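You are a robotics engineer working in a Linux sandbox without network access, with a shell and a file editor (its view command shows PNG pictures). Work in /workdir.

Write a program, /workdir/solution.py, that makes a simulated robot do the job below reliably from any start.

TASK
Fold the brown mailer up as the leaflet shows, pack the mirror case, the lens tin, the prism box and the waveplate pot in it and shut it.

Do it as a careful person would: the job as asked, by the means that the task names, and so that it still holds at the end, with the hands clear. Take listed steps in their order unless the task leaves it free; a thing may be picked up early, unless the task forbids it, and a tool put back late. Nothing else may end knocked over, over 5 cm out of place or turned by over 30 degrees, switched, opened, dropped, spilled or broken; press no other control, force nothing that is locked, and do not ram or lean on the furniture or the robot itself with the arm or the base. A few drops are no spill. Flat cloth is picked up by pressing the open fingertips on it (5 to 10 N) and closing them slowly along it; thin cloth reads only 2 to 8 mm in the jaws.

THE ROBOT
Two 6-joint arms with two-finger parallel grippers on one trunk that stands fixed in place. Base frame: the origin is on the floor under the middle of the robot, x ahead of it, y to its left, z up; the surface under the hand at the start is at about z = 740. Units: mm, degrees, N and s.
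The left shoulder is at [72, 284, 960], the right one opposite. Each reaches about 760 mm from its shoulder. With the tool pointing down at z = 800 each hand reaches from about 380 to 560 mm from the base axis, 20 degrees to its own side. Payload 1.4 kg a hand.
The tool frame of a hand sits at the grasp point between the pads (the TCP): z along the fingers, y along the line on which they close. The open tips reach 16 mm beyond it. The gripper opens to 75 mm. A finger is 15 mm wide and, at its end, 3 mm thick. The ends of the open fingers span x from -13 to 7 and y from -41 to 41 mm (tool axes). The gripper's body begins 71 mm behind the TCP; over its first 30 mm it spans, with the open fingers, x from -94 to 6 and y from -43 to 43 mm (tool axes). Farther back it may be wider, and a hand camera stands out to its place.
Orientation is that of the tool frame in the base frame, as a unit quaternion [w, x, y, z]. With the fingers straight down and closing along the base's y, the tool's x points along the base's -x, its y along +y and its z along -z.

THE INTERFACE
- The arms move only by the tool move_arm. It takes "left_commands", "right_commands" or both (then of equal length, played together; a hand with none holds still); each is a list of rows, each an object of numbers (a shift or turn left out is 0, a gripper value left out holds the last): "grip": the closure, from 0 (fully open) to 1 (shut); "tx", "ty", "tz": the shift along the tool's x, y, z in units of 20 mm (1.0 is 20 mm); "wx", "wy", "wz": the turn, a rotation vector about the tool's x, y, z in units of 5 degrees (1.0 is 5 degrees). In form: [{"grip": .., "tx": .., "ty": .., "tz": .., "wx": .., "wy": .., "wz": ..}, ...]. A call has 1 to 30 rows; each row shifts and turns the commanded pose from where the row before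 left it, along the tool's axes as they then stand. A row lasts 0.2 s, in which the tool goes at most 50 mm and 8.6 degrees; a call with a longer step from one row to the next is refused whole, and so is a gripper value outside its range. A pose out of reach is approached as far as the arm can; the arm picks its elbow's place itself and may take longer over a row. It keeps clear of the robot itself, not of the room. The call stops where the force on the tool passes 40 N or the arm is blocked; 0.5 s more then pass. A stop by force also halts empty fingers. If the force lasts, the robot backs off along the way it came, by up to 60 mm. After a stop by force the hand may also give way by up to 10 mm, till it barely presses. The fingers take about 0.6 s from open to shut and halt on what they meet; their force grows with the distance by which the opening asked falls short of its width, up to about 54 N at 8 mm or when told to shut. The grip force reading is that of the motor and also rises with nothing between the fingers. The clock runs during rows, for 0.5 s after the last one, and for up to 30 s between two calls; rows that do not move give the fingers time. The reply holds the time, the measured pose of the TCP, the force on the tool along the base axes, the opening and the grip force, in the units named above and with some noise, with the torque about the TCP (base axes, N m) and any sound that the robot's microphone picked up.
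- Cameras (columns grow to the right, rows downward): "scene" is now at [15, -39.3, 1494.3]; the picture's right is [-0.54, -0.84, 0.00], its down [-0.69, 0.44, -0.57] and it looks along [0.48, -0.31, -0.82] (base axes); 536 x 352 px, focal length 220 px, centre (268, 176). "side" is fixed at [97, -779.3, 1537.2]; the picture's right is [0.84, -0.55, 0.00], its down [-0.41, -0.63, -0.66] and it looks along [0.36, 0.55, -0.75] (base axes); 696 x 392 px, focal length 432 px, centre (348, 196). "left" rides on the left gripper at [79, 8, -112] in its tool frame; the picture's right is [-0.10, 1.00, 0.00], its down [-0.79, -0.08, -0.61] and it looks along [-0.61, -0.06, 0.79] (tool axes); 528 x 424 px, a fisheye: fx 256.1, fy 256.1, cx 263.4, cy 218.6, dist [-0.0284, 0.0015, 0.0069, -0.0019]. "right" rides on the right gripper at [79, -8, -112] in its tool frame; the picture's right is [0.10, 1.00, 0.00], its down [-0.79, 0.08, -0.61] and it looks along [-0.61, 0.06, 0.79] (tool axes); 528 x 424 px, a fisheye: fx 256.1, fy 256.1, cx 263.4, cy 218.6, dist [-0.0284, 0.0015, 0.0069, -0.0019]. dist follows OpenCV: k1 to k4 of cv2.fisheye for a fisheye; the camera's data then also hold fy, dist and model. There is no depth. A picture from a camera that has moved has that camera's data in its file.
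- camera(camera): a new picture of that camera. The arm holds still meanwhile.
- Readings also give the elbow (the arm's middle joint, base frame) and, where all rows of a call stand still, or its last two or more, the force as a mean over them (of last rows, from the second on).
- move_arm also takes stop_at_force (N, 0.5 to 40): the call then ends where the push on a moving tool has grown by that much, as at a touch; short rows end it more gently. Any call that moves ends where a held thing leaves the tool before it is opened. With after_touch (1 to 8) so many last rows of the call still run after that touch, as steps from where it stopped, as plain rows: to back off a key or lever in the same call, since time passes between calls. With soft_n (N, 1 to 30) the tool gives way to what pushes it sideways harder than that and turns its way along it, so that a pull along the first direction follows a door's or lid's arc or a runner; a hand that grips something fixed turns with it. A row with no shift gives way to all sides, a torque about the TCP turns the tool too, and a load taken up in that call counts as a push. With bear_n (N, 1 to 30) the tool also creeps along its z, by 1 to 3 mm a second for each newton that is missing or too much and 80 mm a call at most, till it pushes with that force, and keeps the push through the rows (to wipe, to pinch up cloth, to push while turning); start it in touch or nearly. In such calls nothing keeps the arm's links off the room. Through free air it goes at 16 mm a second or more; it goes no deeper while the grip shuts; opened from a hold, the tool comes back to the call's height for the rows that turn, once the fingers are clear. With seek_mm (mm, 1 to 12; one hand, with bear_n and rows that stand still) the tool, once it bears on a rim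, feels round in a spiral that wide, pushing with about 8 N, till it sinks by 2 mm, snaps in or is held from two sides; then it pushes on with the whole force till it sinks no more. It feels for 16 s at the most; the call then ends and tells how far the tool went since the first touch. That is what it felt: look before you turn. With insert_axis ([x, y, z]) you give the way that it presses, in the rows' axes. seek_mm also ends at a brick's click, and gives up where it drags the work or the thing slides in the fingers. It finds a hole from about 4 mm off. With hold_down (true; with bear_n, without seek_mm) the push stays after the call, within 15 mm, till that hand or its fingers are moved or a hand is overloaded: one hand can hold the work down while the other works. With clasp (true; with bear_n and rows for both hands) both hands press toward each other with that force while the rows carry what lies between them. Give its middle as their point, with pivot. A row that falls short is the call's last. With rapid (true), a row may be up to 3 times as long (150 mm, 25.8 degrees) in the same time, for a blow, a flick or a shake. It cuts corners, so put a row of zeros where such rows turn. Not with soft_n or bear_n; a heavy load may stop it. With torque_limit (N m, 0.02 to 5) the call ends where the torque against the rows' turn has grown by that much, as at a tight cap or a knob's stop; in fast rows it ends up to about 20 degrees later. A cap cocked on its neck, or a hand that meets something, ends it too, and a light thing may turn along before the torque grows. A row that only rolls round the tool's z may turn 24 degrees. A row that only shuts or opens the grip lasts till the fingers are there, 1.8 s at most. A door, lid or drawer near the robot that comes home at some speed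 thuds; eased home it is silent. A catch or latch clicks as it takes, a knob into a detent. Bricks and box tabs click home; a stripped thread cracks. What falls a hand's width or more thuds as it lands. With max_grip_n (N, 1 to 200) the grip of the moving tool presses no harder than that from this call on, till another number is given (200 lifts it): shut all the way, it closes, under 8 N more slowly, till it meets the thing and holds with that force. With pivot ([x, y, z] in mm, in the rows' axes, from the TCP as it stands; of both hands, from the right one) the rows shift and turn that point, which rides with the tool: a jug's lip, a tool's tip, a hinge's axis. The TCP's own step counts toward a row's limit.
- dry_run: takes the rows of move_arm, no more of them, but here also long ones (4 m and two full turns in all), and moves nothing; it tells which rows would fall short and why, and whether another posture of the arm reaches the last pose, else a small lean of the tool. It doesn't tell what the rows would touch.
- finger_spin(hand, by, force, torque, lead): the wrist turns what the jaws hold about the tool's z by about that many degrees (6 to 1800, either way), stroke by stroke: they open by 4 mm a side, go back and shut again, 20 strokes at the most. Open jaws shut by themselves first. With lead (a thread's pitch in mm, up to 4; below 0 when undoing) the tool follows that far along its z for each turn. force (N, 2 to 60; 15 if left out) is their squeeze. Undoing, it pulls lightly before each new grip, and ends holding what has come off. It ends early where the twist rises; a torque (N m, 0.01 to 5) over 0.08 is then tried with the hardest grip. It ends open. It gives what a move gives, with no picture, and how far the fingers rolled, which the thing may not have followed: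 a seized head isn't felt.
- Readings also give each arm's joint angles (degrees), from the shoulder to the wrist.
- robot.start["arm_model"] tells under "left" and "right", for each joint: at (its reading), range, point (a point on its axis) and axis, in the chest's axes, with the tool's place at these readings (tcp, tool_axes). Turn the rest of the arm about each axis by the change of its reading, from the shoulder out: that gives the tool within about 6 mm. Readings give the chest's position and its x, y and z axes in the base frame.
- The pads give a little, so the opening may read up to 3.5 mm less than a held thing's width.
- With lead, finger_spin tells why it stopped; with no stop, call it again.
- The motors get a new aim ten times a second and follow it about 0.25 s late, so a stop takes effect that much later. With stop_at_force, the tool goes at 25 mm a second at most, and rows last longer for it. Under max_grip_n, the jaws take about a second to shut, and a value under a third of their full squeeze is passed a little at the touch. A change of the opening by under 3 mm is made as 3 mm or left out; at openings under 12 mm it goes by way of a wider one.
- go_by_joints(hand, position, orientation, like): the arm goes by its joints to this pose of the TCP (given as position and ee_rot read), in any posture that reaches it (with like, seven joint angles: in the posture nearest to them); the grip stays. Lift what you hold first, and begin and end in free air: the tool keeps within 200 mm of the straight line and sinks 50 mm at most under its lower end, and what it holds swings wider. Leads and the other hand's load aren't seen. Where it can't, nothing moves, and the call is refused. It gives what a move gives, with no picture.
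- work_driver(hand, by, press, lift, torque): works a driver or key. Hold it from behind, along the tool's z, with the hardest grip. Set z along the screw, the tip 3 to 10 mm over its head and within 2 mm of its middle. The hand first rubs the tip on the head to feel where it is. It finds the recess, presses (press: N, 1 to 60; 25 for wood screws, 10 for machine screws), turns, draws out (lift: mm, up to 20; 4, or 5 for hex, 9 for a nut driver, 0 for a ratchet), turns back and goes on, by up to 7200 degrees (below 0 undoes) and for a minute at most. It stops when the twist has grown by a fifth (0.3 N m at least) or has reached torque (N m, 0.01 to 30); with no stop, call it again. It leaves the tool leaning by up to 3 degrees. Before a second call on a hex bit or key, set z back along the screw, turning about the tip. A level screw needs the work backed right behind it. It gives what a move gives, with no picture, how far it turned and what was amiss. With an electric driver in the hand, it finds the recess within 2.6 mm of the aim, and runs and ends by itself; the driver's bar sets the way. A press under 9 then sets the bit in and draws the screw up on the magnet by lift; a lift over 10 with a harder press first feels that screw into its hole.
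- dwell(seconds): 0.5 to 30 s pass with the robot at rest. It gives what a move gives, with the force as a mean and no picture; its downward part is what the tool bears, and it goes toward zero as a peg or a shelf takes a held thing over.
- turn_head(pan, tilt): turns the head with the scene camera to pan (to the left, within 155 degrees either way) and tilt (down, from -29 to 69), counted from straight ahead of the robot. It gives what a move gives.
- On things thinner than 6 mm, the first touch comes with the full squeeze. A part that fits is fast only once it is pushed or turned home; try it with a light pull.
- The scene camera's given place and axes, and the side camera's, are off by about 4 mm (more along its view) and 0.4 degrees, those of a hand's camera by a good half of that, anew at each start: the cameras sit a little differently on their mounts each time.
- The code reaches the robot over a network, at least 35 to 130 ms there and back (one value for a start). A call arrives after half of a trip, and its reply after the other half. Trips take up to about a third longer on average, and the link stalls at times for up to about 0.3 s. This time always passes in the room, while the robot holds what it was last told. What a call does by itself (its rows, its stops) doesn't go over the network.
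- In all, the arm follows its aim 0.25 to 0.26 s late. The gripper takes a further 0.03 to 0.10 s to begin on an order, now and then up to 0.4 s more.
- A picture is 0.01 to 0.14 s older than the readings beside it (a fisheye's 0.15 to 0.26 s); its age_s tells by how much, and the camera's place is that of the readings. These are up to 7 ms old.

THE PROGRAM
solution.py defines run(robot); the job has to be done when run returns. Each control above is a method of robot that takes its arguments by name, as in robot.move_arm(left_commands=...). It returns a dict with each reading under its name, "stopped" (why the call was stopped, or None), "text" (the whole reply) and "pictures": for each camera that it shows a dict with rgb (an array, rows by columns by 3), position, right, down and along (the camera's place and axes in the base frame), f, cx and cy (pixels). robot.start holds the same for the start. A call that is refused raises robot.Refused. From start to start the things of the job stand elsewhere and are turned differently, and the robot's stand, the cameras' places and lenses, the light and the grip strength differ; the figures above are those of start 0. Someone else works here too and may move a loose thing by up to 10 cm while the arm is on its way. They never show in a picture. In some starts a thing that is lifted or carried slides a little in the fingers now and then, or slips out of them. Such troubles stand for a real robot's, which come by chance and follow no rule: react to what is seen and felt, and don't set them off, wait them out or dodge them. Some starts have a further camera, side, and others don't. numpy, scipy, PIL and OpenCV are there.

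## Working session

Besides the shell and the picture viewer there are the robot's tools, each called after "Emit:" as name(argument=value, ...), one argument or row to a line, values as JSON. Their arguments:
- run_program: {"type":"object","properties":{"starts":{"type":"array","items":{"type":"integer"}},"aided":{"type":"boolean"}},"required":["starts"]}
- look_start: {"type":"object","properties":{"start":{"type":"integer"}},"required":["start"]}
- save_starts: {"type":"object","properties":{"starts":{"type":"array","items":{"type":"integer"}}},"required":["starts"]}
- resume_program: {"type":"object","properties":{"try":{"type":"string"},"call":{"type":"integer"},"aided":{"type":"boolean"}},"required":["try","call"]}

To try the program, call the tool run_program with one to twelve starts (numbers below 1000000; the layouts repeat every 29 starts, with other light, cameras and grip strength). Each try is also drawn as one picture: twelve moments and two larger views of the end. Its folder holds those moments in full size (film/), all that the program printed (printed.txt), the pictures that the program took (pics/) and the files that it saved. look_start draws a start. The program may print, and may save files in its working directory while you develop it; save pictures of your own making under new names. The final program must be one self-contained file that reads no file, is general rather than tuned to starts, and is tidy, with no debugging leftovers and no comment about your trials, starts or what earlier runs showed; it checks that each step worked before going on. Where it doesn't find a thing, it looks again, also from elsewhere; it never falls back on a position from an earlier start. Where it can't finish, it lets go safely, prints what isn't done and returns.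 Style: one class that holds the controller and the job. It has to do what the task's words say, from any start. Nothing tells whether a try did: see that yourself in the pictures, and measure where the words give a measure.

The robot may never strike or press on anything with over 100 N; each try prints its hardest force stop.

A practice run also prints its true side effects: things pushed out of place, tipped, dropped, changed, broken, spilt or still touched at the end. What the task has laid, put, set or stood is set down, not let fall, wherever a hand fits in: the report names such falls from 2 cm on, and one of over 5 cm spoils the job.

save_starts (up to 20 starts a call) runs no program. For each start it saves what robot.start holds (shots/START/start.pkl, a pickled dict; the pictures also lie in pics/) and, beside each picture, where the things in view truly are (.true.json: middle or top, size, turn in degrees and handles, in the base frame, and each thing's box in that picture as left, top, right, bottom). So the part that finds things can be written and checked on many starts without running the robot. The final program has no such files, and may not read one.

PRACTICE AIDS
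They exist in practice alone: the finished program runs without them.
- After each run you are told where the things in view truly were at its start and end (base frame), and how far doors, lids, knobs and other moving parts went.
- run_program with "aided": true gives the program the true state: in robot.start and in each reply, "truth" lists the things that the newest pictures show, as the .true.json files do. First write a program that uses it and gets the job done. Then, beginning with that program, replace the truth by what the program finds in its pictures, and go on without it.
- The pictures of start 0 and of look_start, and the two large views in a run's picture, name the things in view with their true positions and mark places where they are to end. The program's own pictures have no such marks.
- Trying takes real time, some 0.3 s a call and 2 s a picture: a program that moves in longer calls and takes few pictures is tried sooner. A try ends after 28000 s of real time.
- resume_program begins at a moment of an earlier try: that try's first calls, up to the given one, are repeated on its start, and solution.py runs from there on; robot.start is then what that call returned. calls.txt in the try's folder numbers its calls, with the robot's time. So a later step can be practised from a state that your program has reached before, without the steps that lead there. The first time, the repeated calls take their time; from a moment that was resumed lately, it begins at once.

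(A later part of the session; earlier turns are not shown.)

```bash
cd /workdir && sed -n 1336,1575p solution.py
```

```text
    @staticmethod
    def holding(place, heading, pitch, height, width=None):
        """The waypoint of a hand round a thing, leant back by a pitch, with its fingertips at a height."""
        return aim((*place[:2], TABLE + height), turn(z=heading) @ lean(0, -pitch), width=width)

    def grasp(self, hand, name, place, pitches):
        """The best heading and pitch at which a hand takes a thing at a place, or None."""
        length, width, is_round = THINGS[name][:3]
        bearing = self.facing(hand, place)[0]
        turns = np.arange(0, 360, 15 if is_round else 90 if length == width else 180)
        headings = sorted(wrap(turns + (0 if is_round else place[2] - bearing)), key=abs) + bearing
        others = [footprint(other, lie).astype(np.float32) for other, lie in self.things.items() if other != name]
        for pitch, heading in product(pitches, headings):
            ahead, across = polar(heading), polar(heading + 90)
            low_parts = [(place[:2] + along * ahead + side * (width / 2 + 14) * across, 7)
                         for along in (-10, 0, 10) for side in (-1, 1)]
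            if not -20 < pitch < 40:
                low_parts.append((place[:2] - 3.5 * pitch * ahead, 45))
            clear = all(cv2.pointPolygonTest(other, spot.tolist(), True) < -room
                        for other in others for spot, room in low_parts)
            if clear and self.can_hold(hand, place, heading, pitch):
                return heading, pitch
        return None

    def can_hold(self, hand, place, heading, pitch):
        return all(self.reaches(hand, self.holding(place, heading, pitch, height)) for height in (7, 45, 90))

    def pick(self, hand, name, pitches):
        """Looks at a thing from close by and lifts it a little. Tells whether it found a way to take it."""
        width, place, moved = THINGS[name][1], self.things[name], np.inf
        for _ in range(4):
            grasp = self.grasp(hand, name, place, pitches)
            if grasp is None:
                return False
            if moved < 25:
                break
            self.swing({hand: self.holding(place, *grasp, 90, 75)}, WORLD, still=1)
            others = [lie for other, lie in self.things.items() if other != name]
            score, seen = self.match_thing(*self.look(hand), name, place[:2], 30, 1., others)
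            if score < .48:
                return False
            moved, place = np.hypot(*(seen - place)[:2]), seen
        self.things[name] = place
        self.move({hand: [self.holding(place, *grasp, 40, min(75, width + 24))]}, WORLD)
        self.guide({hand: [self.holding(place, *grasp, 28)]}, (1, 1, 1), WORLD)
        self.move({hand: [self.holding(place, *grasp, 8)]}, WORLD, mm=10, still=1)
        if self.tool(hand)[2] @ (0, 0, TIP, 1) > TABLE + 15:
            raise RuntimeError(f'the fingers do not get down beside the {name}')
        self.move({hand: [self.holding(place, *grasp, 8, 0)]}, WORLD, still=3)
        self.carrying = hand, name, np.r_[place[:2], grasp[0]], grasp[1]
        self.bear([self.holding(place, *grasp, 36)], WORLD, mm=15)
        return True

    def holds(self):
        hand, name = self.carrying[:2]
        return abs(self.now[hand + '_width'] - THINGS[name][1] + 1.5) < 5

    def bear(self, path, frame=None, **pace):
        """Carries the thing that is held along waypoints, and checks that it is still there."""
        self.move({self.carrying[0]: path}, frame, **pace)
        if not self.holds():
            raise RuntimeError(f'the {self.carrying[1]} is not in the fingers')

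    def let_go(self):
        """Opens the carrying hand a little wider than its thing and lifts it straight up."""
        (hand, name, *_), self.carrying = self.carrying, None
        here = self.aimed(hand)
        self.move({hand: [aim(apply(here, (0, 0, TIP)), here[:3, :3], width=THINGS[name][1] + 7)]}, WORLD, still=3)
        self.rise(hand, height=40)

    def set_down(self, place):
        """Lowers the thing that is held onto the table at a place [x, y, heading]."""
        hand, _, _, pitch = self.carrying
        self.bear([self.holding(place, place[2], pitch, 14)], WORLD, mm=25)
        self.bear([self.holding(place, place[2], pitch, 6)], WORLD, mm=4, still=1)
        self.let_go()
        self.rise(hand, height=90)

    def crowded(self, goal):
        """The part of the table's map that the mailer and the low hands sweep, on the way to this lie and after."""
        start = np.r_[apply(self.mailer, MIDDLE)[:2], yaw_of(self.mailer)]
        end = np.r_[apply(flat(*goal), MIDDLE)[:2], start[2] + wrap(goal[2] - start[2])]
        blank = np.concatenate(panel_corners({}))
        shapes = [apply(flat(*lie) @ pose(np.negative(MIDDLE)), blank) for lie in np.linspace(start, end, 12)]
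        shapes.append(apply(flat(*goal), [(x, y, 0) for x in (-110, 110) for y in (-230, 410)]))
        shapes.append(apply(flat(*UPRIGHT), [(x, y, 0) for x in (-350, 350) for y in (-30, 100)]))
        shapes.append(apply(flat(*UPRIGHT), np.c_[260 * polar(np.arange(0, 360, 15)).T, np.zeros(24)]))
        return self.swept_by(shapes)

    def swept_by(self, shapes):
        mask = np.zeros(self.table.shape, np.uint8)
        for shape in shapes:
            fill(mask, (shape[:, :2] - MAP_LOW) / MAP_STEP)
        return mask > 0

    def bare_table(self):
        """The part of the table's map where a thing can be set down."""
        picture, camera = self.glance()
        light = np.log(blur(top_view(picture, camera, MAP_LOW, MAP_SIZE, MAP_STEP).mean(-1), 1.5))
        blank = grow(self.silhouette(camera, self.mailer, {}, MAP_LOW, light.shape, MAP_STEP) > 0, 20 / MAP_STEP)
        rough = (np.hypot(*np.gradient(light, MAP_STEP)) > .006).astype(np.uint8)
        rough = cv2.morphologyEx(rough, cv2.MORPH_OPEN, np.ones((2, 2), np.uint8))
        rough |= self.hidden(camera, MAP_LOW, light.shape, MAP_STEP)
        for place in self.things.values():
            cv2.circle(rough, ((place[:2] - MAP_LOW) / MAP_STEP).astype(int).tolist(), int(64 / MAP_STEP), 0, -1)
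        patches = cv2.connectedComponents((~grow((rough > 0) & ~blank, 40 / MAP_STEP)).astype(np.uint8))[1]
        return patches == np.bincount(patches[blank])[1:].argmax() + 1

    def nearer_hand(self, name):
        return min(HANDS, key=lambda hand: self.facing(hand, self.things[name])[1])

    def is_ready(self, name, crowded):
        """Whether a thing lies out of the way, where a hand can take it as it is to be packed."""
        place = self.things[name]
        column, row = ((place[:2] - MAP_LOW) / MAP_STEP).astype(int)
        parked = name in self.parked and np.hypot(*(place - self.parked[name])[:2]) < 25
        return ((parked or not grow(crowded, 36 / MAP_STEP)[row, column])
                and self.grasp(self.nearer_hand(name), name, place, [SLOTS[name][3]]) is not None)

    def parking(self, hand, name, pitch, crowded, pitches):
        """The nearest bare place in reach at this pitch where a thing can be taken again at other pitches, or None."""
        spots = MAP_LOW + MAP_STEP * np.argwhere(self.table & ~grow(crowded, 50 / MAP_STEP))[::7, ::-1]
        for other, place in self.things.items():
            spots = spots[(other == name) | (np.hypot(*(spots - place[:2]).T) > 90)]
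        bearings, distances = self.facing(hand, spots)
        strain = np.maximum(np.abs(distances - 385 - pitch / 2) - 50, 0)
        costs = np.hypot(*(spots - self.things[name][:2]).T) + 3 * strain
        best = [index for index in np.argsort(costs) if distances[index] < 470 + 6.5 * pitch][:400:5]
        for twist, index in product((0, 45, -45), best):
            place = np.r_[spots[index], bearings[index] + twist]
            if self.can_hold(hand, place, place[2], pitch) and self.grasp(hand, name, place, pitches):
                return place
        return None

    def arc(self, hand, start, end, pitch, height):
        """Waypoints that carry a thing round an arm's foot, from one place [x, y, heading] to another."""
        foot, ends = self.arms[hand].points[0][:2], []
        for place in (start, end):
            bearing, distance = self.facing(hand, place)
            ends.append((bearing, distance, wrap(place[2] - bearing)))
        path = [self.holding(foot + distance * polar(bearing), bearing + twist, pitch, height)
                for bearing, distance, twist in np.linspace(*ends, 9)[1:]]
        return [self.skirt(hand, waypoint) for waypoint in path[:-1]] + path[-1:]

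    def set_aside(self, name, crowded):
        """Moves a thing to where it is out of the way and in easy reach. Tells whether it could take it."""
        if not self.pick(self.nearer_hand(name), name, PITCHES):
            return False
        hand, _, start, pitch = self.carrying
        place = self.parking(hand, name, pitch, crowded, [SLOTS[name][3]])
        if place is not None:
            self.parked[name] = place
        else:
            covered = self.swept_by([apply(self.mailer, np.concatenate(panel_corners(self.angles)))])
            place = self.parking(hand, name, pitch, covered, PITCHES[:PITCHES.index(pitch) or 1])
        if place is None:
            raise RuntimeError(f'there is no room for the {name}')
        self.bear(self.arc(hand, start, place, pitch, 36), WORLD, mm=25)
        self.set_down(place)
        return True

    def make_ready(self, name):
        """Shifts a thing that has come to lie where it cannot be taken for packing, or else its nearest neighbour."""
        crowded = self.swept_by([apply(self.mailer, [(x, y, 0) for x in (-200, 200) for y in (-150, 150)])])
        place = self.parked[name] = self.things[name]
        if not self.is_ready(name, crowded):
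            for other in sorted(self.things, key=lambda other: np.hypot(*(self.things[other] - place)[:2])):
                if self.set_aside(other, crowded):
                    break
            self.find_things()

    def leave_box(self, hand, pitch):
        """Takes a hand out of the open box, forward from under the wings and over its side wall."""
        self.rise(hand, height=40)
        self.move({hand: [aim((x, -25, 100), lean(90, 0, -pitch))
                          for x in (self.tip(hand)[0], SIDE[hand] * 190)]}, mm=30)

    def put_in(self, name):
        """Takes a thing from the table and sets it down in its place in the box."""
        def placing(x, y, height):
            return aim((x, y, height), lean(90, 0, -pitch))

        self.straighten()
        self.find_things()
        if name in self.things:
            self.locate(lid=2, tuck_flap=3)
            self.make_ready(name)
        if name not in self.things:
            return
        hand, (x, entry, y, pitch) = self.nearer_hand(name), SLOTS[name]
        self.side, beside = 1, SIDE[hand] * 190
        if not self.pick(hand, name, [pitch]):
            raise RuntimeError(f'the {name} cannot be taken')
        end = np.r_[apply(self.mailer, (beside, -25, 0))[:2], yaw_of(self.mailer) + 90]
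        self.bear(self.arc(hand, self.carrying[2], end, pitch, 36), WORLD, mm=30)
        self.packed.append(name)
        del self.things[name]
        self.bear([placing(beside, -25, 92), placing(x / 2, -25, 92), placing(x / 2, entry, 45)], mm=25)
        self.guide({hand: [placing(x, entry, 38)]}, (1, 1, 0), mm=10)
        for nudge in (0, -5, -10, 5):
            self.bear([placing(x, entry + nudge, 38), placing(x, entry + nudge, 16)], mm=6, still=1)
            if self.miss(hand)[2] < 7:
                break
        self.bear([placing(x, y, 16), placing(x, y, 9)], mm=4, still=1)
        if self.miss(hand)[2] > 30:
            raise RuntimeError(f'the {name} does not get down into the box')
        self.let_go()
        self.leave_box(hand, pitch)

    def look_inside(self, hand='left'):
        """Looks into the open box from above. Gives the places of the packed things that are seen in it."""
        self.side, found = 1, {}
        beside, above = (aim((x, -50, 128), lean(90), width=75) for x in (-190, 0))
        self.swing({hand: beside})
        self.move({hand: [above]}, still=2)
        picture, camera = self.look(hand)
        self.move({hand: [beside]})
        for name in self.packed:
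            score, place = self.match_thing(picture, camera, name, self.mailer[:2, 3], 85, 1.5, found.values(),
                                            inside=True)
            if score > .43:
                found[name] = place
        return found

    def take_back(self):
        """Puts a thing that is still in the fingers after a mishap back where it lay."""
        hand, name, place, pitch = self.carrying
        if self.holds():
            if name in self.packed:
                self.leave_box(hand, pitch)
                self.packed.remove(name)
            tool = self.tool(hand)
            here = np.r_[apply(tool, (0, 0, TIP))[:2], yaw_of(tool) + 180]
            self.bear(self.arc(hand, here, place, pitch, 36), WORLD, mm=25)
            self.set_down(place)
        else:
            self.let_go()

    # ------------------------------------------------------------------ laying the blank out
```

Emit:
run_program(
  starts=[320,321,322,323,324,325,326,327,328,329],
)

```text
start 320: the program ran to its end; ended at 1025 s after 515 calls; force stops 0; side effects: none; picture: runs/089_start320/film.png
truly, at the start (base frame, mm): brown mailer middle [347.0, 71.0, 741.0], turned -144.0 degrees; mirror case middle [359.0, 414.0, 749.0], turned -21.0 degrees; brown mailer inside top [349.0, 68.0, 743.0], turned -144.0 degrees; lens tin middle [439.0, 345.0, 749.0], turned -77.0 degrees; prism box middle [283.0, -267.0, 749.0], turned 44.0 degrees; waveplate pot middle [377.0, -278.0, 749.0], turned -108.0 degrees; brown mailer right back ear middle [294.0, -86.0, 741.0], turned to 0.0 degrees (shut 90.0, open 0.0); brown mailer right outer wall middle [233.0, -11.0, 741.0], turned to 0.0 degrees (shut 90.0, open 0.0); brown mailer right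 wall top middle [205.0, -31.0, 741.0], turned to 0.0 degrees (shut 90.0, open 0.0); brown mailer right inner wall middle [177.0, -51.0, 741.0], turned to 0.0 degrees (shut 90.0, open 0.0); brown mailer right lid wing middle [363.0, -159.0, 741.0], turned to 0.0 degrees (shut 90.0, open 0.0); brown mailer back wall middle [404.0, -9.0, 741.0], turned to -0.0 degrees (shut 90.0, open 0.0); brown mailer right front ear middle [181.0, 71.0, 741.0], turned to -0.0 degrees (shut 90.0, open 0.0); brown mailer lid middle [460.0, -87.0, 741.0], turned to 0.0 degrees (shut 90.0, open 0.0); brown mailer front wall middle [290.0, 150.0, 741.0], turned to 0.0 degrees (shut 90.0, open 0.0); brown mailer left front ear middle [400.0, 228.0, 741.0], turned to -0.0 degrees (shut 90.0, open 0.0)
truly, at the end (base frame, mm): brown mailer middle [384.0, -1.0, 741.0], turned -90.0 degrees; mirror case middle [421.0, -28.0, 752.0], turned 1.0 degrees; brown mailer inside top [388.0, -1.0, 743.0], turned -90.0 degrees; lens tin middle [422.0, 32.0, 752.0], turned -83.0 degrees; brown mailer left wall top middle [383.0, 104.0, 805.0], turned to 85.6 degrees (shut 90.0, open 0.0); brown mailer left front ear middle [346.0, 104.0, 772.0], turned to 89.6 degrees (shut 90.0, open 0.0); brown mailer right wall top middle [385.0, -106.0, 805.0], turned to 82.9 degrees (shut 90.0, open 0.0); brown mailer right front ear middle [348.0, -106.0, 772.0], turned to 89.6 degrees (shut 90.0, open 0.0); brown mailer left outer wall middle [383.0, 107.0, 773.0], turned to 89.6 degrees (shut 90.0, open 0.0); brown mailer right outer wall middle [385.0, -110.0, 773.0], turned to 89.6 degrees (shut 90.0, open 0.0); brown mailer left inner wall middle [383.0, 100.0, 774.0], turned to 93.7 degrees (shut 90.0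, open 0.0)
truly, parts that move: brown mailer right back ear turns from 90 (shut) to 0 (open) degrees: 0 at the start, -19.9 to 144.9 on the way, 89.6 at the end; brown mailer right outer wall turns from 90 (shut) to 0 (open) degrees: 0 at the start, 0 to 90 on the way, 89.6 at the end; brown mailer right wall top turns from 90 (shut) to 0 (open) degrees: 0 at the start, -1.1 to 98 on the way, 82.9 at the end; brown mailer right inner wall turns from 90 (shut) to 0 (open) degrees: 0 at the start, -1.1 to 109.8 on the way, 96.4 at the end; brown mailer right lid wing turns from 90 (shut) to 0 (open) degrees: 0 at the start, -0.1 to 172 on the way, 94.2 at the end; brown mailer back wall turns from 90 (shut) to 0 (open) degrees: -0 at the start, -0 to 144.7 on the way, 91.2 at the end; brown mailer right front ear turns from 90 (shut) to 0 (open) degrees: -0 at the start, -14.9 to 151.3 on the way, 89.6 at the end; brown mailer lid turns from 90 (shut) to 0 (open) degrees: 0 at the start, -37.4 to 90.9 on the way, 90.8 at the end
The mailer is folded, packed and shut.

start 321: the program ran to its end; ended at 1078 s after 545 calls; force stops 0; side effects: none; picture: runs/089_start321/film.png
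truly, at the start (base frame, mm): brown mailer middle [284.0, -136.0, 741.0], turned -103.0 degrees; mirror case middle [463.0, 261.0, 749.0], turned 135.0 degrees; brown mailer inside top [288.0, -137.0, 743.0], turned -103.0 degrees; lens tin middle [436.0, 147.0, 749.0], turned -37.0 degrees; prism box middle [272.0, -500.0, 749.0], turned 2.0 degrees; waveplate pot middle [523.0, -392.0, 749.0], turned -74.0 degrees; brown mailer right outer wall middle [252.0, -272.0, 741.0], turned to 0.0 degrees (shut 90.0, open 0.0); brown mailer right wall top middle [244.0, -306.0, 741.0], turned to 0.0 degrees (shut 90.0, open 0.0); brown mailer right back ear middle [347.0, -290.0, 741.0], turned to 0.0 degrees (shut 90.0, open 0.0); brown mailer right inner wall middle [236.0, -340.0, 741.0], turned to 0.0 degrees (shut 90.0, open 0.0); brown mailer right front ear middle [159.0, -245.0, 741.0], turned to -0.0 degrees (shut 90.0, open 0.0); brown mailer back wall middle [380.0, -159.0, 741.0], turned to -0.0 degrees (shut 90.0, open 0.0); brown mailer right lid wing middle [447.0, -299.0, 741.0], turned to 0.0 degrees (shut 90.0, open 0.0); brown mailer front wall middle [189.0, -113.0, 741.0], turned to 0.0 degrees (shut 90.0, open 0.0); brown mailer lid middle [473.0, -181.0, 741.0], turned to 0.0 degrees (shut 90.0, open 0.0); brown mailer left inner wall middle [333.0, 67.0, 741.0], turned to 0.0 degrees (shut 90.0, open 0.0)
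truly, at the end (base frame, mm): brown mailer middle [387.0, 2.0, 741.0], turned -89.0 degrees; mirror case middle [422.0, -29.0, 752.0], turned -179.0 degrees; brown mailer inside top [391.0, 2.0, 743.0], turned -89.0 degrees; lens tin middle [425.0, 31.0, 752.0], turned -12.0 degrees; prism box middle [368.0, 34.0, 752.0], turned 4.0 degrees; waveplate pot middle [363.0, -28.0, 752.0], turned -62.0 degrees; brown mailer left wall top middle [386.0, 107.0, 805.0], turned to 81.1 degrees (shut 90.0, open 0.0); brown mailer left front ear middle [349.0, 107.0, 772.0], turned to 89.6 degrees (shut 90.0, open 0.0); brown mailer right wall top middle [388.0, -103.0, 805.0], turned to 81.5 degrees (shut 90.0, open 0.0); brown mailer right front ear middle [351.0, -103.0, 772.0], turned to 89.6 degrees (shut 90.0, open 0.0); brown mailer left outer wall middle [386.0, 111.0, 773.0], turned to 89.6 degrees (shut 90.0, open 0.0); brown mailer right outer wall middle [388.0, -106.0, 773.0], turned to 89.6 degrees (shut 90.0, open 0.0); brown mailer left inner wall middle [386.0, 104.0, 775.0], turned to 98.2 degrees (shut 90.0, open 0.0)
truly, parts that move: brown mailer right outer wall turns from 90 (shut) to 0 (open) degrees: 0 at the start, 0 to 90.4 on the way, 89.6 at the end; brown mailer right wall top turns from 90 (shut) to 0 (open) degrees: 0 at the start, -1.2 to 98.2 on the way, 81.5 at the end; brown mailer right back ear turns from 90 (shut) to 0 (open) degrees: 0 at the start, -23.4 to 146.2 on the way, 89.6 at the end; brown mailer right inner wall turns from 90 (shut) to 0 (open) degrees: 0 at the start, -1.2 to 110.5 on the way, 97.8 at the end; brown mailer right front ear turns from 90 (shut) to 0 (open) degrees: -0 at the start, -23 to 150.1 on the way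, 89.6 at the end; brown mailer back wall turns from 90 (shut) to 0 (open) degrees: -0 at the start, -0 to 146 on the way, 91.2 at the end; brown mailer right lid wing turns from 90 (shut) to 0 (open) degrees: 0 at the start, 0 to 172 on the way, 94.5 at the end; brown mailer front wall turns from 90 (shut) to 0 (open) degrees: 0 at the start, 0 to 144.7 on the way, 89.2 at the end
Trying to pack the prism box: the prism box is not in the fingers
The mailer is folded, packed and shut.

start 322: the program ran to its end; ended at 1221 s after 602 calls; force stops 0; side effects: none; picture: runs/089_start322/film.png
truly, at the start (base frame, mm): brown mailer middle [418.0, -189.0, 741.0], turned -72.0 degrees; mirror case middle [323.0, 125.0, 749.0], turned 155.0 degrees; brown mailer inside top [421.0, -188.0, 743.0], turned -72.0 degrees; lens tin middle [499.0, 149.0, 749.0], turned 101.0 degrees; prism box middle [352.0, -511.0, 749.0], turned -78.0 degrees; waveplate pot middle [661.0, -354.0, 749.0], turned 134.0 degrees; brown mailer front wall middle [324.0, -219.0, 741.0], turned to 0.0 degrees (shut 90.0, open 0.0); brown mailer left inner wall middle [354.0, 10.0, 741.0], turned to 0.0 degrees (shut 90.0, open 0.0); brown mailer left wall top middle [365.0, -22.0, 741.0], turned to 0.0 degrees (shut 90.0, open 0.0); brown mailer right front ear middle [366.0, -347.0, 741.0], turned to -0.0 degrees (shut 90.0, open 0.0); brown mailer left front ear middle [284.0, -90.0, 741.0], turned to -0.0 degrees (shut 90.0, open 0.0); brown mailer left outer wall middle [375.0, -56.0, 741.0], turned to 0.0 degrees (shut 90.0, open 0.0); brown mailer right outer wall middle [460.0, -322.0, 741.0], turned to 0.0 degrees (shut 90.0, open 0.0); brown mailer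 right wall top middle [471.0, -356.0, 741.0], turned to 0.0 degrees (shut 90.0, open 0.0); brown mailer left back ear middle [469.0, -31.0, 741.0], turned to 0.0 degrees (shut 90.0, open 0.0); brown mailer right inner wall middle [481.0, -388.0, 741.0], turned to 0.0 degrees (shut 90.0, open 0.0)
truly, at the end (base frame, mm): brown mailer middle [378.0, -1.0, 741.0], turned -90.0 degrees; mirror case middle [416.0, -33.0, 752.0], turned -180.0 degrees; brown mailer inside top [382.0, -1.0, 743.0], turned -90.0 degrees; prism box middle [357.0, 32.0, 752.0], turned 1.0 degrees; waveplate pot middle [357.0, -30.0, 752.0], turned 147.0 degrees; brown mailer right wall top middle [378.0, -106.0, 805.0], turned to 82.9 degrees (shut 90.0, open 0.0); brown mailer left wall top middle [377.0, 104.0, 804.0], turned to 93.9 degrees (shut 90.0, open 0.0); brown mailer left front ear middle [340.0, 104.0, 772.0], turned to 89.6 degrees (shut 90.0, open 0.0); brown mailer right front ear middle [341.0, -106.0, 772.0], turned to 89.6 degrees (shut 90.0, open 0.0); brown mailer left outer wall middle [377.0, 108.0, 773.0], turned to 89.6 degrees (shut 90.0, open 0.0); brown mailer right outer wall middle [378.0, -109.0, 773.0], turned to 89.6 degrees (shut 90.0, open 0.0); brown mailer right inner wall middle [378.0, -102.0, 774.0], turned to 96.4 degrees (shut 90.0, open 0.0); brown mailer left inner wall middle [377.0, 100.0, 773.0], turned to 85.4 degrees (shut 90.0, open 0.0)
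truly, parts that move: brown mailer front wall turns from 90 (shut) to 0 (open) degrees: 0 at the start, -0.1 to 143.5 on the way, 89.2 at the end; brown mailer left inner wall turns from 90 (shut) to 0 (open) degrees: 0 at the start, -1.5 to 109.3 on the way, 85.4 at the end; brown mailer left wall top turns from 90 (shut) to 0 (open) degrees: 0 at the start, -1.6 to 98.2 on the way, 93.9 at the end; brown mailer right front ear turns from 90 (shut) to 0 (open) degrees: -0 at the start, -19.9 to 150.6 on the way, 89.6 at the end; brown mailer left front ear turns from 90 (shut) to 0 (open) degrees: -0 at the start, -19.9 to 152.9 on the way, 89.6 at the end; brown mailer left outer wall turns from 90 (shut) to 0 (open) degrees: 0 at the start, 0 to 90.3 on the way, 89.6 at the end; brown mailer right outer wall turns from 90 (shut) to 0 (open) degrees: 0 at the start, 0 to 90.4 on the way, 89.6 at the end; brown mailer right wall top turns from 90 (shut) to 0 (open) degrees: 0 at the start, 0 to 98.5 on the way, 82.9 at the end
Trying to clear the table: the waveplate pot is not in the fingers
Trying to pack the mirror case: stopped in row 1 (left hand): the held thing left the tool; the commanded pose is now the measured one
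The mailer is folded, packed and shut.

start 323: the program ran to its end; ended at 1032 s after 478 calls; force stops 0; side effects: none; picture: runs/089_start323/film.png
truly, at the start (base frame, mm): brown mailer middle [354.0, -49.0, 741.0], turned -111.0 degrees; mirror case middle [290.0, 457.0, 749.0], turned 21.0 degrees; brown mailer inside top [357.0, -50.0, 743.0], turned -111.0 degrees; lens tin middle [594.0, 343.0, 749.0], turned 16.0 degrees; prism box middle [282.0, -377.0, 749.0], turned -80.0 degrees; waveplate pot middle [400.0, -373.0, 749.0], turned -71.0 degrees; brown mailer right outer wall middle [303.0, -179.0, 741.0], turned to 0.0 degrees (shut 90.0, open 0.0); brown mailer right wall top middle [290.0, -212.0, 741.0], turned to 0.0 degrees (shut 90.0, open 0.0); brown mailer right inner wall middle [278.0, -244.0, 741.0], turned to 0.0 degrees (shut 90.0, open 0.0); brown mailer right front ear middle [215.0, -139.0, 741.0], turned to -0.0 degrees (shut 90.0, open 0.0); brown mailer right back ear middle [395.0, -209.0, 741.0], turned to 0.0 degrees (shut 90.0, open 0.0); brown mailer front wall middle [263.0, -13.0, 741.0], turned to 0.0 degrees (shut 90.0, open 0.0); brown mailer back wall middle [445.0, -84.0, 741.0], turned to -0.0 degrees (shut 90.0, open 0.0); brown mailer right lid wing middle [493.0, -232.0, 741.0], turned to 0.0 degrees (shut 90.0, open 0.0); brown mailer lid middle [535.0, -119.0, 741.0], turned to 0.0 degrees (shut 90.0, open 0.0); brown mailer left outer wall middle [405.0, 82.0, 741.0], turned to 0.0 degrees (shut 90.0, open 0.0)
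truly, at the end (base frame, mm): brown mailer middle [379.0, -2.0, 741.0], turned -90.0 degrees; mirror case middle [410.0, -30.0, 752.0], turned -90.0 degrees; brown mailer inside top [383.0, -2.0, 743.0], turned -90.0 degrees; prism box middle [360.0, 30.0, 752.0], turned 0.0 degrees; waveplate pot middle [355.0, -33.0, 752.0], turned -57.0 degrees; brown mailer right wall top middle [380.0, -107.0, 804.0], turned to 93.8 degrees (shut 90.0, open 0.0); brown mailer left wall top middle [379.0, 103.0, 804.0], turned to 93.2 degrees (shut 90.0, open 0.0); brown mailer right front ear middle [343.0, -107.0, 772.0], turned to 89.6 degrees (shut 90.0, open 0.0); brown mailer left front ear middle [342.0, 103.0, 772.0], turned to 89.6 degrees (shut 90.0, open 0.0); brown mailer right outer wall middle [380.0, -110.0, 773.0], turned to 89.6 degrees (shut 90.0, open 0.0); brown mailer left outer wall middle [379.0, 107.0, 773.0], turned to 89.6 degrees (shut 90.0, open 0.0); brown mailer right inner wall middle [380.0, -103.0, 773.0], turned to 85.6 degrees (shut 90.0, open 0.0)
truly, parts that move: brown mailer right outer wall turns from 90 (shut) to 0 (open) degrees: 0 at the start, 0 to 90 on the way, 89.6 at the end; brown mailer right wall top turns from 90 (shut) to 0 (open) degrees: 0 at the start, -1.1 to 98.2 on the way, 93.8 at the end; brown mailer right inner wall turns from 90 (shut) to 0 (open) degrees: 0 at the start, -1.1 to 110.1 on the way, 85.6 at the end; brown mailer right front ear turns from 90 (shut) to 0 (open) degrees: -0 at the start, -17.6 to 151.7 on the way, 89.6 at the end; brown mailer right back ear turns from 90 (shut) to 0 (open) degrees: 0 at the start, -24.1 to 146.1 on the way, 89.6 at the end; brown mailer front wall turns from 90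 (shut) to 0 (open) degrees: 0 at the start, 0 to 142.7 on the way, 89.2 at the end; brown mailer back wall turns from 90 (shut) to 0 (open) degrees: -0 at the start, -0 to 146.2 on the way, 91.2 at the end; brown mailer right lid wing turns from 90 (shut) to 0 (open) degrees: 0 at the start, 0 to 172 on the way, 94.8 at the end
The mailer is folded, packed and shut.

start 324: the program ran to its end; ended at 1076 s after 520 calls; force stops 0; side effects: none; picture: runs/089_start324/film.png
truly, at the start (base frame, mm): brown mailer middle [533.0, -169.0, 741.0], turned 129.0 degrees; mirror case middle [449.0, 212.0, 749.0], turned -101.0 degrees; brown mailer inside top [529.0, -171.0, 743.0], turned 129.0 degrees; lens tin middle [414.0, 132.0, 749.0], turned 52.0 degrees; prism box middle [356.0, -576.0, 749.0], turned 11.0 degrees; waveplate pot middle [317.0, -497.0, 749.0], turned -130.0 degrees; brown mailer tuck flap middle [309.0, -348.0, 741.0], turned to -0.0 degrees (shut 90.0, open 0.0); brown mailer right lid wing middle [304.0, -197.0, 741.0], turned to 0.0 degrees (shut 90.0, open 0.0); brown mailer lid middle [381.0, -290.0, 741.0], turned to 0.0 degrees (shut 90.0, open 0.0); brown mailer right inner wall middle [402.0, -5.0, 741.0], turned to 0.0 degrees (shut 90.0, open 0.0); brown mailer right wall top middle [423.0, -32.0, 741.0], turned to 0.0 degrees (shut 90.0, open 0.0); brown mailer right back ear middle [373.0, -124.0, 741.0], turned to 0.0 degrees (shut 90.0, open 0.0); brown mailer right outer wall middle [445.0, -59.0, 741.0], turned to 0.0 degrees (shut 90.0, open 0.0); brown mailer back wall middle [456.0, -230.0, 741.0], turned to -0.0 degrees (shut 90.0, open 0.0); brown mailer left lid wing middle [455.0, -385.0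, 741.0], turned to 0.0 degrees (shut 90.0, open 0.0); brown mailer right front ear middle [524.0, -3.0, 741.0], turned to -0.0 degrees (shut 90.0, open 0.0)
truly, at the end (base frame, mm): brown mailer middle [382.0, 0.0, 741.0], turned -89.0 degrees; mirror case middle [417.0, -33.0, 752.0], turned -89.0 degrees; brown mailer inside top [386.0, 0.0, 743.0], turned -89.0 degrees; lens tin middle [420.0, 28.0, 752.0], turned 70.0 degrees; prism box middle [360.0, 34.0, 752.0], turned 3.0 degrees; waveplate pot middle [358.0, -30.0, 752.0], turned -94.0 degrees; brown mailer left wall top middle [380.0, 105.0, 804.0], turned to 93.2 degrees (shut 90.0, open 0.0); brown mailer left front ear middle [343.0, 104.0, 772.0], turned to 89.6 degrees (shut 90.0, open 0.0); brown mailer right wall top middle [385.0, -106.0, 805.0], turned to 89.5 degrees (shut 90.0, open 0.0); brown mailer right front ear middle [348.0, -106.0, 772.0], turned to 89.6 degrees (shut 90.0, open 0.0); brown mailer left outer wall middle [380.0, 108.0, 773.0], turned to 89.6 degrees (shut 90.0, open 0.0); brown mailer right outer wall middle [385.0, -109.0, 773.0], turned to 89.6 degrees (shut 90.0, open 0.0); brown mailer left inner wall middle [380.0, 101.0, 773.0], turned to 86.2 degrees (shut 90.0, open 0.0); brown mailer left lid wing middle [380.0, 94.0, 779.0], turned to 94.9 degrees (shut 90.0, open 0.0)
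truly, parts that move: brown mailer tuck flap turns from 90 (shut) to 0 (open) degrees: -0 at the start, -0.9 to 116.1 on the way, 88.7 at the end; brown mailer right lid wing turns from 90 (shut) to 0 (open) degrees: 0 at the start, -0.1 to 172 on the way, 94.3 at the end; brown mailer lid turns from 90 (shut) to 0 (open) degrees: 0 at the start, -38.1 to 90.9 on the way, 90.9 at the end; brown mailer right inner wall turns from 90 (shut) to 0 (open) degrees: 0 at the start, 0 to 103.8 on the way, 89.9 at the end; brown mailer right wall top turns from 90 (shut) to 0 (open) degrees: 0 at the start, -0.1 to 98.2 on the way, 89.5 at the end; brown mailer right back ear turns from 90 (shut) to 0 (open) degrees: 0 at the start, -22.5 to 148.1 on the way, 89.6 at the end; brown mailer right outer wall turns from 90 (shut) to 0 (open) degrees: 0 at the start, -0.1 to 89.8 on the way, 89.6 at the end; brown mailer back wall turns from 90 (shut) to 0 (open) degrees: -0 at the start, -0.1 to 145.7 on the way, 91.2 at the end
The mailer is folded, packed and shut.

start 325: the program ran to its end; ended at 1088 s after 549 calls; force stops 0; side effects: none; picture: runs/089_start325/film.png
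truly, at the start (base frame, mm): brown mailer middle [349.0, -242.0, 741.0], turned -28.0 degrees; mirror case middle [298.0, 94.0, 749.0], turned -113.0 degrees; brown mailer inside top [350.0, -238.0, 743.0], turned -28.0 degrees; lens tin middle [409.0, 220.0, 749.0], turned 157.0 degrees; prism box middle [255.0, -434.0, 749.0], turned -64.0 degrees; waveplate pot middle [503.0, -479.0, 749.0], turned -150.0 degrees; brown mailer left back ear middle [276.0, -92.0, 741.0], turned to 0.0 degrees (shut 90.0, open 0.0); brown mailer left lid wing middle [335.0, -12.0, 741.0], turned to 0.0 degrees (shut 90.0, open 0.0); brown mailer front wall middle [302.0, -328.0, 741.0], turned to 0.0 degrees (shut 90.0, open 0.0); brown mailer right front ear middle [421.0, -391.0, 741.0], turned to -0.0 degrees (shut 90.0, open 0.0); brown mailer left wall top middle [195.0, -159.0, 741.0], turned to -0.0 degrees (shut 90.0, open 0.0); brown mailer left outer wall middle [225.0, -175.0, 741.0], turned to -0.0 degrees (shut 90.0, open 0.0); brown mailer left inner wall middle [164.0, -142.0, 741.0], turned to -0.0 degrees (shut 90.0, open 0.0); brown mailer back wall middle [395.0, -155.0, 741.0], turned to -0.0 degrees (shut 90.0, open 0.0); brown mailer lid middle [441.0, -70.0, 741.0], turned to 0.0 degrees (shut 90.0, open 0.0); brown mailer left front ear middle [184.0, -263.0, 741.0], turned to -0.0 degrees (shut 90.0, open 0.0)
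truly, at the end (base frame, mm): brown mailer middle [381.0, 0.0, 741.0], turned -90.0 degrees; mirror case middle [369.0, 36.0, 752.0], turned 89.0 degrees; brown mailer inside top [385.0, 0.0, 743.0], turned -90.0 degrees; lens tin middle [419.0, 29.0, 752.0], turned 167.0 degrees; waveplate pot middle [359.0, -32.0, 752.0], turned -127.0 degrees; brown mailer left wall top middle [382.0, 106.0, 804.0], turned to 93.7 degrees (shut 90.0, open 0.0); brown mailer right wall top middle [380.0, -105.0, 804.0], turned to 93.7 degrees (shut 90.0, open 0.0); brown mailer left front ear middle [345.0, 106.0, 772.0], turned to 89.6 degrees (shut 90.0, open 0.0); brown mailer right front ear middle [343.0, -105.0, 772.0], turned to 89.6 degrees (shut 90.0, open 0.0); brown mailer left outer wall middle [382.0, 109.0, 773.0], turned to 89.6 degrees (shut 90.0, open 0.0); brown mailer right outer wall middle [380.0, -108.0, 773.0], turned to 89.6 degrees (shut 90.0, open 0.0); brown mailer left inner wall middle [382.0, 102.0, 773.0], turned to 85.7 degrees (shut 90.0, open 0.0); brown mailer right inner wall middle [380.0, -101.0, 773.0], turned to 85.6 degrees (shut 90.0, open 0.0)
truly, parts that move: brown mailer left back ear turns from 90 (shut) to 0 (open) degrees: 0 at the start, -23.9 to 146.6 on the way, 89.6 at the end; brown mailer left lid wing turns from 90 (shut) to 0 (open) degrees: 0 at the start, 0 to 172 on the way, 94.3 at the end; brown mailer front wall turns from 90 (shut) to 0 (open) degrees: 0 at the start, 0 to 145.7 on the way, 89.2 at the end; brown mailer right front ear turns from 90 (shut) to 0 (open) degrees: -0 at the start, -25.9 to 151.8 on the way, 89.6 at the end; brown mailer left wall top turns from 90 (shut) to 0 (open) degrees: -0 at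 the start, -1.2 to 98.1 on the way, 93.7 at the end; brown mailer left outer wall turns from 90 (shut) to 0 (open) degrees: -0 at the start, -0 to 90.2 on the way, 89.6 at the end; brown mailer left inner wall turns from 90 (shut) to 0 (open) degrees: -0 at the start, -1.2 to 103.8 on the way, 85.7 at the end; brown mailer back wall turns from 90 (shut) to 0 (open) degrees: -0 at the start, -0 to 146.2 on the way, 91.2 at the end
Trying to clear the table: the mirror case is not in the fingers
Trying to pack the mirror case: stopped in row 10 (left hand): the held thing left the tool; the commanded pose is now the measured one
The mailer is folded, packed and shut.

start 326: the program ran to its end; ended at 1065 s after 540 calls; force stops 0; side effects: none; picture: runs/089_start326/film.png
truly, at the start (base frame, mm): brown mailer middle [325.0, -87.0, 741.0], turned -95.0 degrees; mirror case middle [441.0, 304.0, 749.0], turned -98.0 degrees; brown mailer inside top [329.0, -87.0, 743.0], turned -95.0 degrees; lens tin middle [351.0, 282.0, 749.0], turned -175.0 degrees; prism box middle [318.0, -484.0, 749.0], turned 102.0 degrees; waveplate pot middle [517.0, -318.0, 749.0], turned -139.0 degrees; brown mailer left front ear middle [240.0, 55.0, 741.0], turned to -0.0 degrees (shut 90.0, open 0.0); brown mailer right wall top middle [310.0, -261.0, 741.0], turned to 0.0 degrees (shut 90.0, open 0.0); brown mailer right outer wall middle [313.0, -227.0, 741.0], turned to 0.0 degrees (shut 90.0, open 0.0); brown mailer left outer wall middle [337.0, 52.0, 741.0], turned to 0.0 degrees (shut 90.0, open 0.0); brown mailer left wall top middle [340.0, 87.0, 741.0], turned to 0.0 degrees (shut 90.0, open 0.0); brown mailer right inner wall middle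 [307.0, -295.0, 741.0], turned to 0.0 degrees (shut 90.0, open 0.0); brown mailer left inner wall middle [342.0, 121.0, 741.0], turned to 0.0 degrees (shut 90.0, open 0.0); brown mailer right front ear middle [217.0, -213.0, 741.0], turned to -0.0 degrees (shut 90.0, open 0.0); brown mailer right back ear middle [410.0, -230.0, 741.0], turned to 0.0 degrees (shut 90.0, open 0.0); brown mailer front wall middle [227.0, -79.0, 741.0], turned to 0.0 degrees (shut 90.0, open 0.0)
truly, at the end (base frame, mm): brown mailer middle [380.0, 10.0, 741.0], turned -90.0 degrees; mirror case middle [414.0, -22.0, 752.0], turned -90.0 degrees; brown mailer inside top [384.0, 10.0, 743.0], turned -90.0 degrees; lens tin middle [420.0, 39.0, 752.0], turned -169.0 degrees; prism box middle [359.0, 44.0, 752.0], turned -178.0 degrees; waveplate pot middle [357.0, -19.0, 752.0], turned -144.0 degrees; brown mailer left wall top middle [379.0, 116.0, 804.0], turned to 93.5 degrees (shut 90.0, open 0.0); brown mailer left front ear middle [342.0, 115.0, 772.0], turned to 89.6 degrees (shut 90.0, open 0.0); brown mailer left outer wall middle [379.0, 119.0, 773.0], turned to 89.6 degrees (shut 90.0, open 0.0); brown mailer left inner wall middle [379.0, 112.0, 773.0], turned to 85.8 degrees (shut 90.0, open 0.0); brown mailer left lid wing middle [379.0, 105.0, 779.0], turned to 95.2 degrees (shut 90.0, open 0.0); brown mailer right wall top middle [380.0, -95.0, 804.0], turned to 93.1 degrees (shut 90.0, open 0.0); brown mailer right front ear middle [343.0, -95.0, 772.0], turned to 89.6 degrees (shut 90.0, open 0.0); brown mailer left back ear middle [415.0, 116.0, 771.0], turned to 89.6 degrees (shut 90.0, open 0.0)
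truly, parts that move: brown mailer left front ear turns from 90 (shut) to 0 (open) degrees: -0 at the start, -27 to 155.1 on the way, 89.6 at the end; brown mailer right wall top turns from 90 (shut) to 0 (open) degrees: 0 at the start, -1.2 to 98.2 on the way, 93.1 at the end; brown mailer right outer wall turns from 90 (shut) to 0 (open) degrees: 0 at the start, 0 to 90.2 on the way, 89.6 at the end; brown mailer left outer wall turns from 90 (shut) to 0 (open) degrees: 0 at the start, 0 to 90.4 on the way, 89.6 at the end; brown mailer left wall top turns from 90 (shut) to 0 (open) degrees: 0 at the start, -0.1 to 98.2 on the way, 93.5 at the end; brown mailer right inner wall turns from 90 (shut) to 0 (open) degrees: 0 at the start, -1.2 to 108.6 on the way, 86.3 at the end; brown mailer left inner wall turns from 90 (shut) to 0 (open) degrees: 0 at the start, 0 to 109.8 on the way, 85.8 at the end; brown mailer right front ear turns from 90 (shut) to 0 (open) degrees: -0 at the start, -27 to 151.8 on the way, 89.6 at the end
Trying to clear the table: the waveplate pot is not in the fingers
The mailer is folded, packed and shut.

start 327: the program ran to its end; ended at 1250 s after 605 calls; force stops 0; side effects: none; picture: runs/089_start327/film.png
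truly, at the start (base frame, mm): brown mailer middle [291.0, -105.0, 741.0], turned -57.0 degrees; mirror case middle [245.0, 230.0, 749.0], turned -118.0 degrees; brown mailer inside top [294.0, -103.0, 743.0], turned -57.0 degrees; lens tin middle [394.0, 190.0, 749.0], turned 110.0 degrees; prism box middle [192.0, -333.0, 749.0], turned -9.0 degrees; waveplate pot middle [306.0, -447.0, 749.0], turned 104.0 degrees; brown mailer left back ear middle [299.0, 61.0, 741.0], turned to 0.0 degrees (shut 90.0, open 0.0); brown mailer left outer wall middle [215.0, 13.0, 741.0], turned to 0.0 degrees (shut 90.0, open 0.0); brown mailer left wall top middle [196.0, 42.0, 741.0], turned to 0.0 degrees (shut 90.0, open 0.0); brown mailer back wall middle [373.0, -52.0, 741.0], turned to -0.0 degrees (shut 90.0, open 0.0); brown mailer left inner wall middle [177.0, 71.0, 741.0], turned to 0.0 degrees (shut 90.0, open 0.0); brown mailer right outer wall middle [366.0, -223.0, 741.0], turned to 0.0 degrees (shut 90.0, open 0.0); brown mailer right front ear middle [282.0, -271.0, 741.0], turned to -0.0 degrees (shut 90.0, open 0.0); brown mailer right wall top middle [385.0, -252.0, 741.0], turned to 0.0 degrees (shut 90.0, open 0.0); brown mailer left front ear middle [136.0, -44.0, 741.0], turned to -0.0 degrees (shut 90.0, open 0.0); brown mailer left lid wing middle [390.0, 103.0, 741.0], turned to 0.0 degrees (shut 90.0, open 0.0)
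truly, at the end (base frame, mm): brown mailer middle [291.0, -105.0, 741.0], turned -57.0 degrees; mirror case middle [378.0, 435.0, 749.0], turned -157.0 degrees; brown mailer inside top [294.0, -103.0, 743.0], turned -57.0 degrees; lens tin middle [486.0, 416.0, 749.0], turned 143.0 degrees; prism box middle [181.0, -322.0, 749.0], turned -15.0 degrees; waveplate pot middle [306.0, -447.0, 749.0], turned 104.0 degrees; brown mailer right front ear middle [282.0, -271.0, 741.0], turned to -0.0 degrees (shut 90.0, open 0.0); brown mailer right inner wall middle [404.0, -281.0, 741.0], turned to 0.0 degrees (shut 90.0, open 0.0); brown mailer right wall top middle [385.0, -252.0, 741.0], turned to 0.0 degrees (shut 90.0, open 0.0); brown mailer right outer wall middle [366.0, -223.0, 741.0], turned to 0.0 degrees (shut 90.0, open 0.0); brown mailer front wall middle [208.0, -158.0, 741.0], turned to 0.0 degrees (shut 90.0, open 0.0); brown mailer right back ear middle [445.0, -166.0, 741.0], turned to 0.0 degrees (shut 90.0, open 0.0)
truly, parts that move: brown mailer left back ear turns from 90 (shut) to 0 (open) degrees: 0 at the start, 0 to 0 on the way, 0 at the end; brown mailer left outer wall turns from 90 (shut) to 0 (open) degrees: 0 at the start, 0 to 0 on the way, 0 at the end; brown mailer left wall top turns from 90 (shut) to 0 (open) degrees: 0 at the start, 0 to 0 on the way, 0 at the end; brown mailer back wall turns from 90 (shut) to 0 (open) degrees: -0 at the start, -0 to -0 on the way, -0 at the end; brown mailer left inner wall turns from 90 (shut) to 0 (open) degrees: 0 at the start, 0 to 0 on the way, 0 at the end; brown mailer right outer wall turns from 90 (shut) to 0 (open) degrees: 0 at the start, 0 to 0 on the way, 0 at the end; brown mailer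 right front ear turns from 90 (shut) to 0 (open) degrees: -0 at the start, -0 to -0 on the way, -0 at the end; brown mailer right wall top turns from 90 (shut) to 0 (open) degrees: 0 at the start, 0 to 0 on the way, 0 at the end
Trying to clear the table: the prism box is not in the fingers
Stopped: I could not clear the table. Not done: clear the table; lay the blank out; loosen the walls; stand the back wall up; stand the front wall up; fold the right ears in; fold the left ears in; raise the left side; raise the right side; square the back wall; roll the right side in; roll the left side in; fold the right wing; fold the left wing; fold the tuck flap; pack the mirror case; pack the lens tin; pack the prism box; pack the waveplate pot; shut the lid

start 328: the program ran to its end; ended at 1008 s after 491 calls; force stops 0; side effects: none; picture: runs/089_start328/film.png
truly, at the start (base frame, mm): brown mailer middle [311.0, -14.0, 741.0], turned -81.0 degrees; mirror case middle [489.0, 344.0, 749.0], turned 61.0 degrees; brown mailer inside top [315.0, -13.0, 743.0], turned -81.0 degrees; lens tin middle [349.0, 282.0, 749.0], turned 167.0 degrees; prism box middle [367.0, -501.0, 749.0], turned 165.0 degrees; waveplate pot middle [300.0, -354.0, 749.0], turned 52.0 degrees; brown mailer right inner wall middle [345.0, -220.0, 741.0], turned to 0.0 degrees (shut 90.0, open 0.0); brown mailer left outer wall middle [289.0, 124.0, 741.0], turned to 0.0 degrees (shut 90.0, open 0.0); brown mailer right wall top middle [339.0, -186.0, 741.0], turned to 0.0 degrees (shut 90.0, open 0.0); brown mailer left wall top middle [283.0, 159.0, 741.0], turned to 0.0 degrees (shut 90.0, open 0.0); brown mailer right outer wall middle [333.0, -152.0, 741.0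], turned to 0.0 degrees (shut 90.0, open 0.0); brown mailer left back ear middle [385.0, 135.0, 741.0], turned to 0.0 degrees (shut 90.0, open 0.0); brown mailer left inner wall middle [277.0, 193.0, 741.0], turned to 0.0 degrees (shut 90.0, open 0.0); brown mailer right front ear middle [237.0, -162.0, 741.0], turned to -0.0 degrees (shut 90.0, open 0.0); brown mailer left front ear middle [194.0, 104.0, 741.0], turned to -0.0 degrees (shut 90.0, open 0.0); brown mailer right back ear middle [428.0, -131.0, 741.0], turned to 0.0 degrees (shut 90.0, open 0.0)
truly, at the end (base frame, mm): brown mailer middle [387.0, 2.0, 741.0], turned -91.0 degrees; mirror case middle [422.0, -31.0, 752.0], turned 88.0 degrees; brown mailer inside top [391.0, 2.0, 743.0], turned -91.0 degrees; lens tin middle [427.0, 29.0, 752.0], turned 169.0 degrees; prism box middle [368.0, 35.0, 752.0], turned -179.0 degrees; waveplate pot middle [365.0, -30.0, 752.0], turned 95.0 degrees; brown mailer left wall top middle [388.0, 107.0, 804.0], turned to 93.5 degrees (shut 90.0, open 0.0); brown mailer left front ear middle [351.0, 108.0, 772.0], turned to 89.6 degrees (shut 90.0, open 0.0); brown mailer right wall top middle [386.0, -103.0, 804.0], turned to 94.9 degrees (shut 90.0, open 0.0); brown mailer right front ear middle [349.0, -102.0, 772.0], turned to 89.6 degrees (shut 90.0, open 0.0); brown mailer left outer wall middle [388.0, 111.0, 773.0], turned to 89.6 degrees (shut 90.0, open 0.0); brown mailer right outer wall middle [386.0, -106.0, 773.0], turned to 89.6 degrees (shut 90.0, open 0.0); brown mailer left inner wall middle [388.0, 104.0, 773.0], turned to 85.8 degrees (shut 90.0, open 0.0)
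truly, parts that move: brown mailer right inner wall turns from 90 (shut) to 0 (open) degrees: 0 at the start, 0 to 110.2 on the way, 85.3 at the end; brown mailer left outer wall turns from 90 (shut) to 0 (open) degrees: 0 at the start, 0 to 90 on the way, 89.6 at the end; brown mailer right wall top turns from 90 (shut) to 0 (open) degrees: 0 at the start, 0 to 98 on the way, 94.9 at the end; brown mailer left wall top turns from 90 (shut) to 0 (open) degrees: 0 at the start, -1.2 to 98.2 on the way, 93.5 at the end; brown mailer right outer wall turns from 90 (shut) to 0 (open) degrees: 0 at the start, 0 to 90 on the way, 89.6 at the end; brown mailer left back ear turns from 90 (shut) to 0 (open) degrees: 0 at the start, -25.4 to 147.2 on the way, 89.6 at the end; brown mailer left inner wall turns from 90 (shut) to 0 (open) degrees: 0 at the start, -1.2 to 111.1 on the way, 85.8 at the end; brown mailer right front ear turns from 90 (shut) to 0 (open) degrees: -0 at the start, -19.7 to 151.6 on the way, 89.6 at the end
The mailer is folded, packed and shut.

start 329: the program ran to its end; ended at 995 s after 493 calls; force stops 0; side effects: none; picture: runs/089_start329/film.png
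truly, at the start (base frame, mm): brown mailer middle [525.0, 65.0, 741.0], turned 44.0 degrees; mirror case middle [457.0, 386.0, 749.0], turned 78.0 degrees; brown mailer inside top [522.0, 67.0, 743.0], turned 44.0 degrees; lens tin middle [684.0, 326.0, 749.0], turned -7.0 degrees; prism box middle [390.0, -381.0, 749.0], turned 173.0 degrees; waveplate pot middle [473.0, -243.0, 749.0], turned -31.0 degrees; brown mailer lid middle [391.0, 205.0, 741.0], turned to -0.0 degrees (shut 90.0, open 0.0); brown mailer tuck flap middle [326.0, 272.0, 741.0], turned to -0.0 degrees (shut 90.0, open 0.0); brown mailer left inner wall middle [374.0, -80.0, 741.0], turned to 0.0 degrees (shut 90.0, open 0.0); brown mailer left lid wing middle [302.0, 122.0, 741.0], turned to 0.0 degrees (shut 90.0, open 0.0); brown mailer left wall top middle [399.0, -57.0, 741.0], turned to 0.0 degrees (shut 90.0, open 0.0); brown mailer back wall middle [457.0, 135.0, 741.0], turned to -0.0 degrees (shut 90.0, open 0.0); brown mailer left outer wall middle [424.0, -32.0, 741.0], turned to 0.0 degrees (shut 90.0, open 0.0); brown mailer left back ear middle [361.0, 41.0, 741.0], turned to 0.0 degrees (shut 90.0, open 0.0); brown mailer right lid wing middle [476.0, 290.0, 741.0], turned to 0.0 degrees (shut 90.0, open 0.0); brown mailer left front ear middle [495.0, -99.0, 741.0], turned to -0.0 degrees (shut 90.0, open 0.0)
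truly, at the end (base frame, mm): brown mailer middle [381.0, 2.0, 741.0], turned -90.0 degrees; mirror case middle [418.0, -31.0, 752.0], turned 88.0 degrees; brown mailer inside top [385.0, 2.0, 743.0], turned -90.0 degrees; lens tin middle [418.0, 30.0, 752.0], turned -11.0 degrees; prism box middle [364.0, 36.0, 752.0], turned -179.0 degrees; waveplate pot middle [359.0, -28.0, 752.0], turned -38.0 degrees; brown mailer left wall top middle [382.0, 107.0, 804.0], turned to 93.6 degrees (shut 90.0, open 0.0); brown mailer right wall top middle [380.0, -104.0, 804.0], turned to 93.4 degrees (shut 90.0, open 0.0); brown mailer left front ear middle [345.0, 107.0, 772.0], turned to 89.6 degrees (shut 90.0, open 0.0); brown mailer right front ear middle [343.0, -103.0, 772.0], turned to 89.6 degrees (shut 90.0, open 0.0); brown mailer left outer wall middle [382.0, 110.0, 773.0], turned to 89.6 degrees (shut 90.0, open 0.0); brown mailer right outer wall middle [380.0, -107.0, 773.0], turned to 89.6 degrees (shut 90.0, open 0.0); brown mailer left inner wall middle [382.0, 103.0, 773.0], turned to 85.8 degrees (shut 90.0, open 0.0)
truly, parts that move: brown mailer lid turns from 90 (shut) to 0 (open) degrees: -0 at the start, -38.8 to 90.8 on the way, 90.8 at the end; brown mailer tuck flap turns from 90 (shut) to 0 (open) degrees: -0 at the start, -1 to 123.8 on the way, 88.8 at the end; brown mailer left inner wall turns from 90 (shut) to 0 (open) degrees: 0 at the start, 0 to 108.3 on the way, 85.8 at the end; brown mailer left lid wing turns from 90 (shut) to 0 (open) degrees: 0 at the start, 0 to 172 on the way, 94.7 at the end; brown mailer left wall top turns from 90 (shut) to 0 (open) degrees: 0 at the start, 0 to 98.2 on the way, 93.6 at the end; brown mailer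 back wall turns from 90 (shut) to 0 (open) degrees: -0 at the start, -0.1 to 146.2 on the way, 91.2 at the end; brown mailer left outer wall turns from 90 (shut) to 0 (open) degrees: 0 at the start, 0 to 90.1 on the way, 89.6 at the end; brown mailer left back ear turns from 90 (shut) to 0 (open) degrees: 0 at the start, -24.1 to 146.5 on the way, 89.6 at the end
The mailer is folded, packed and shut.
```

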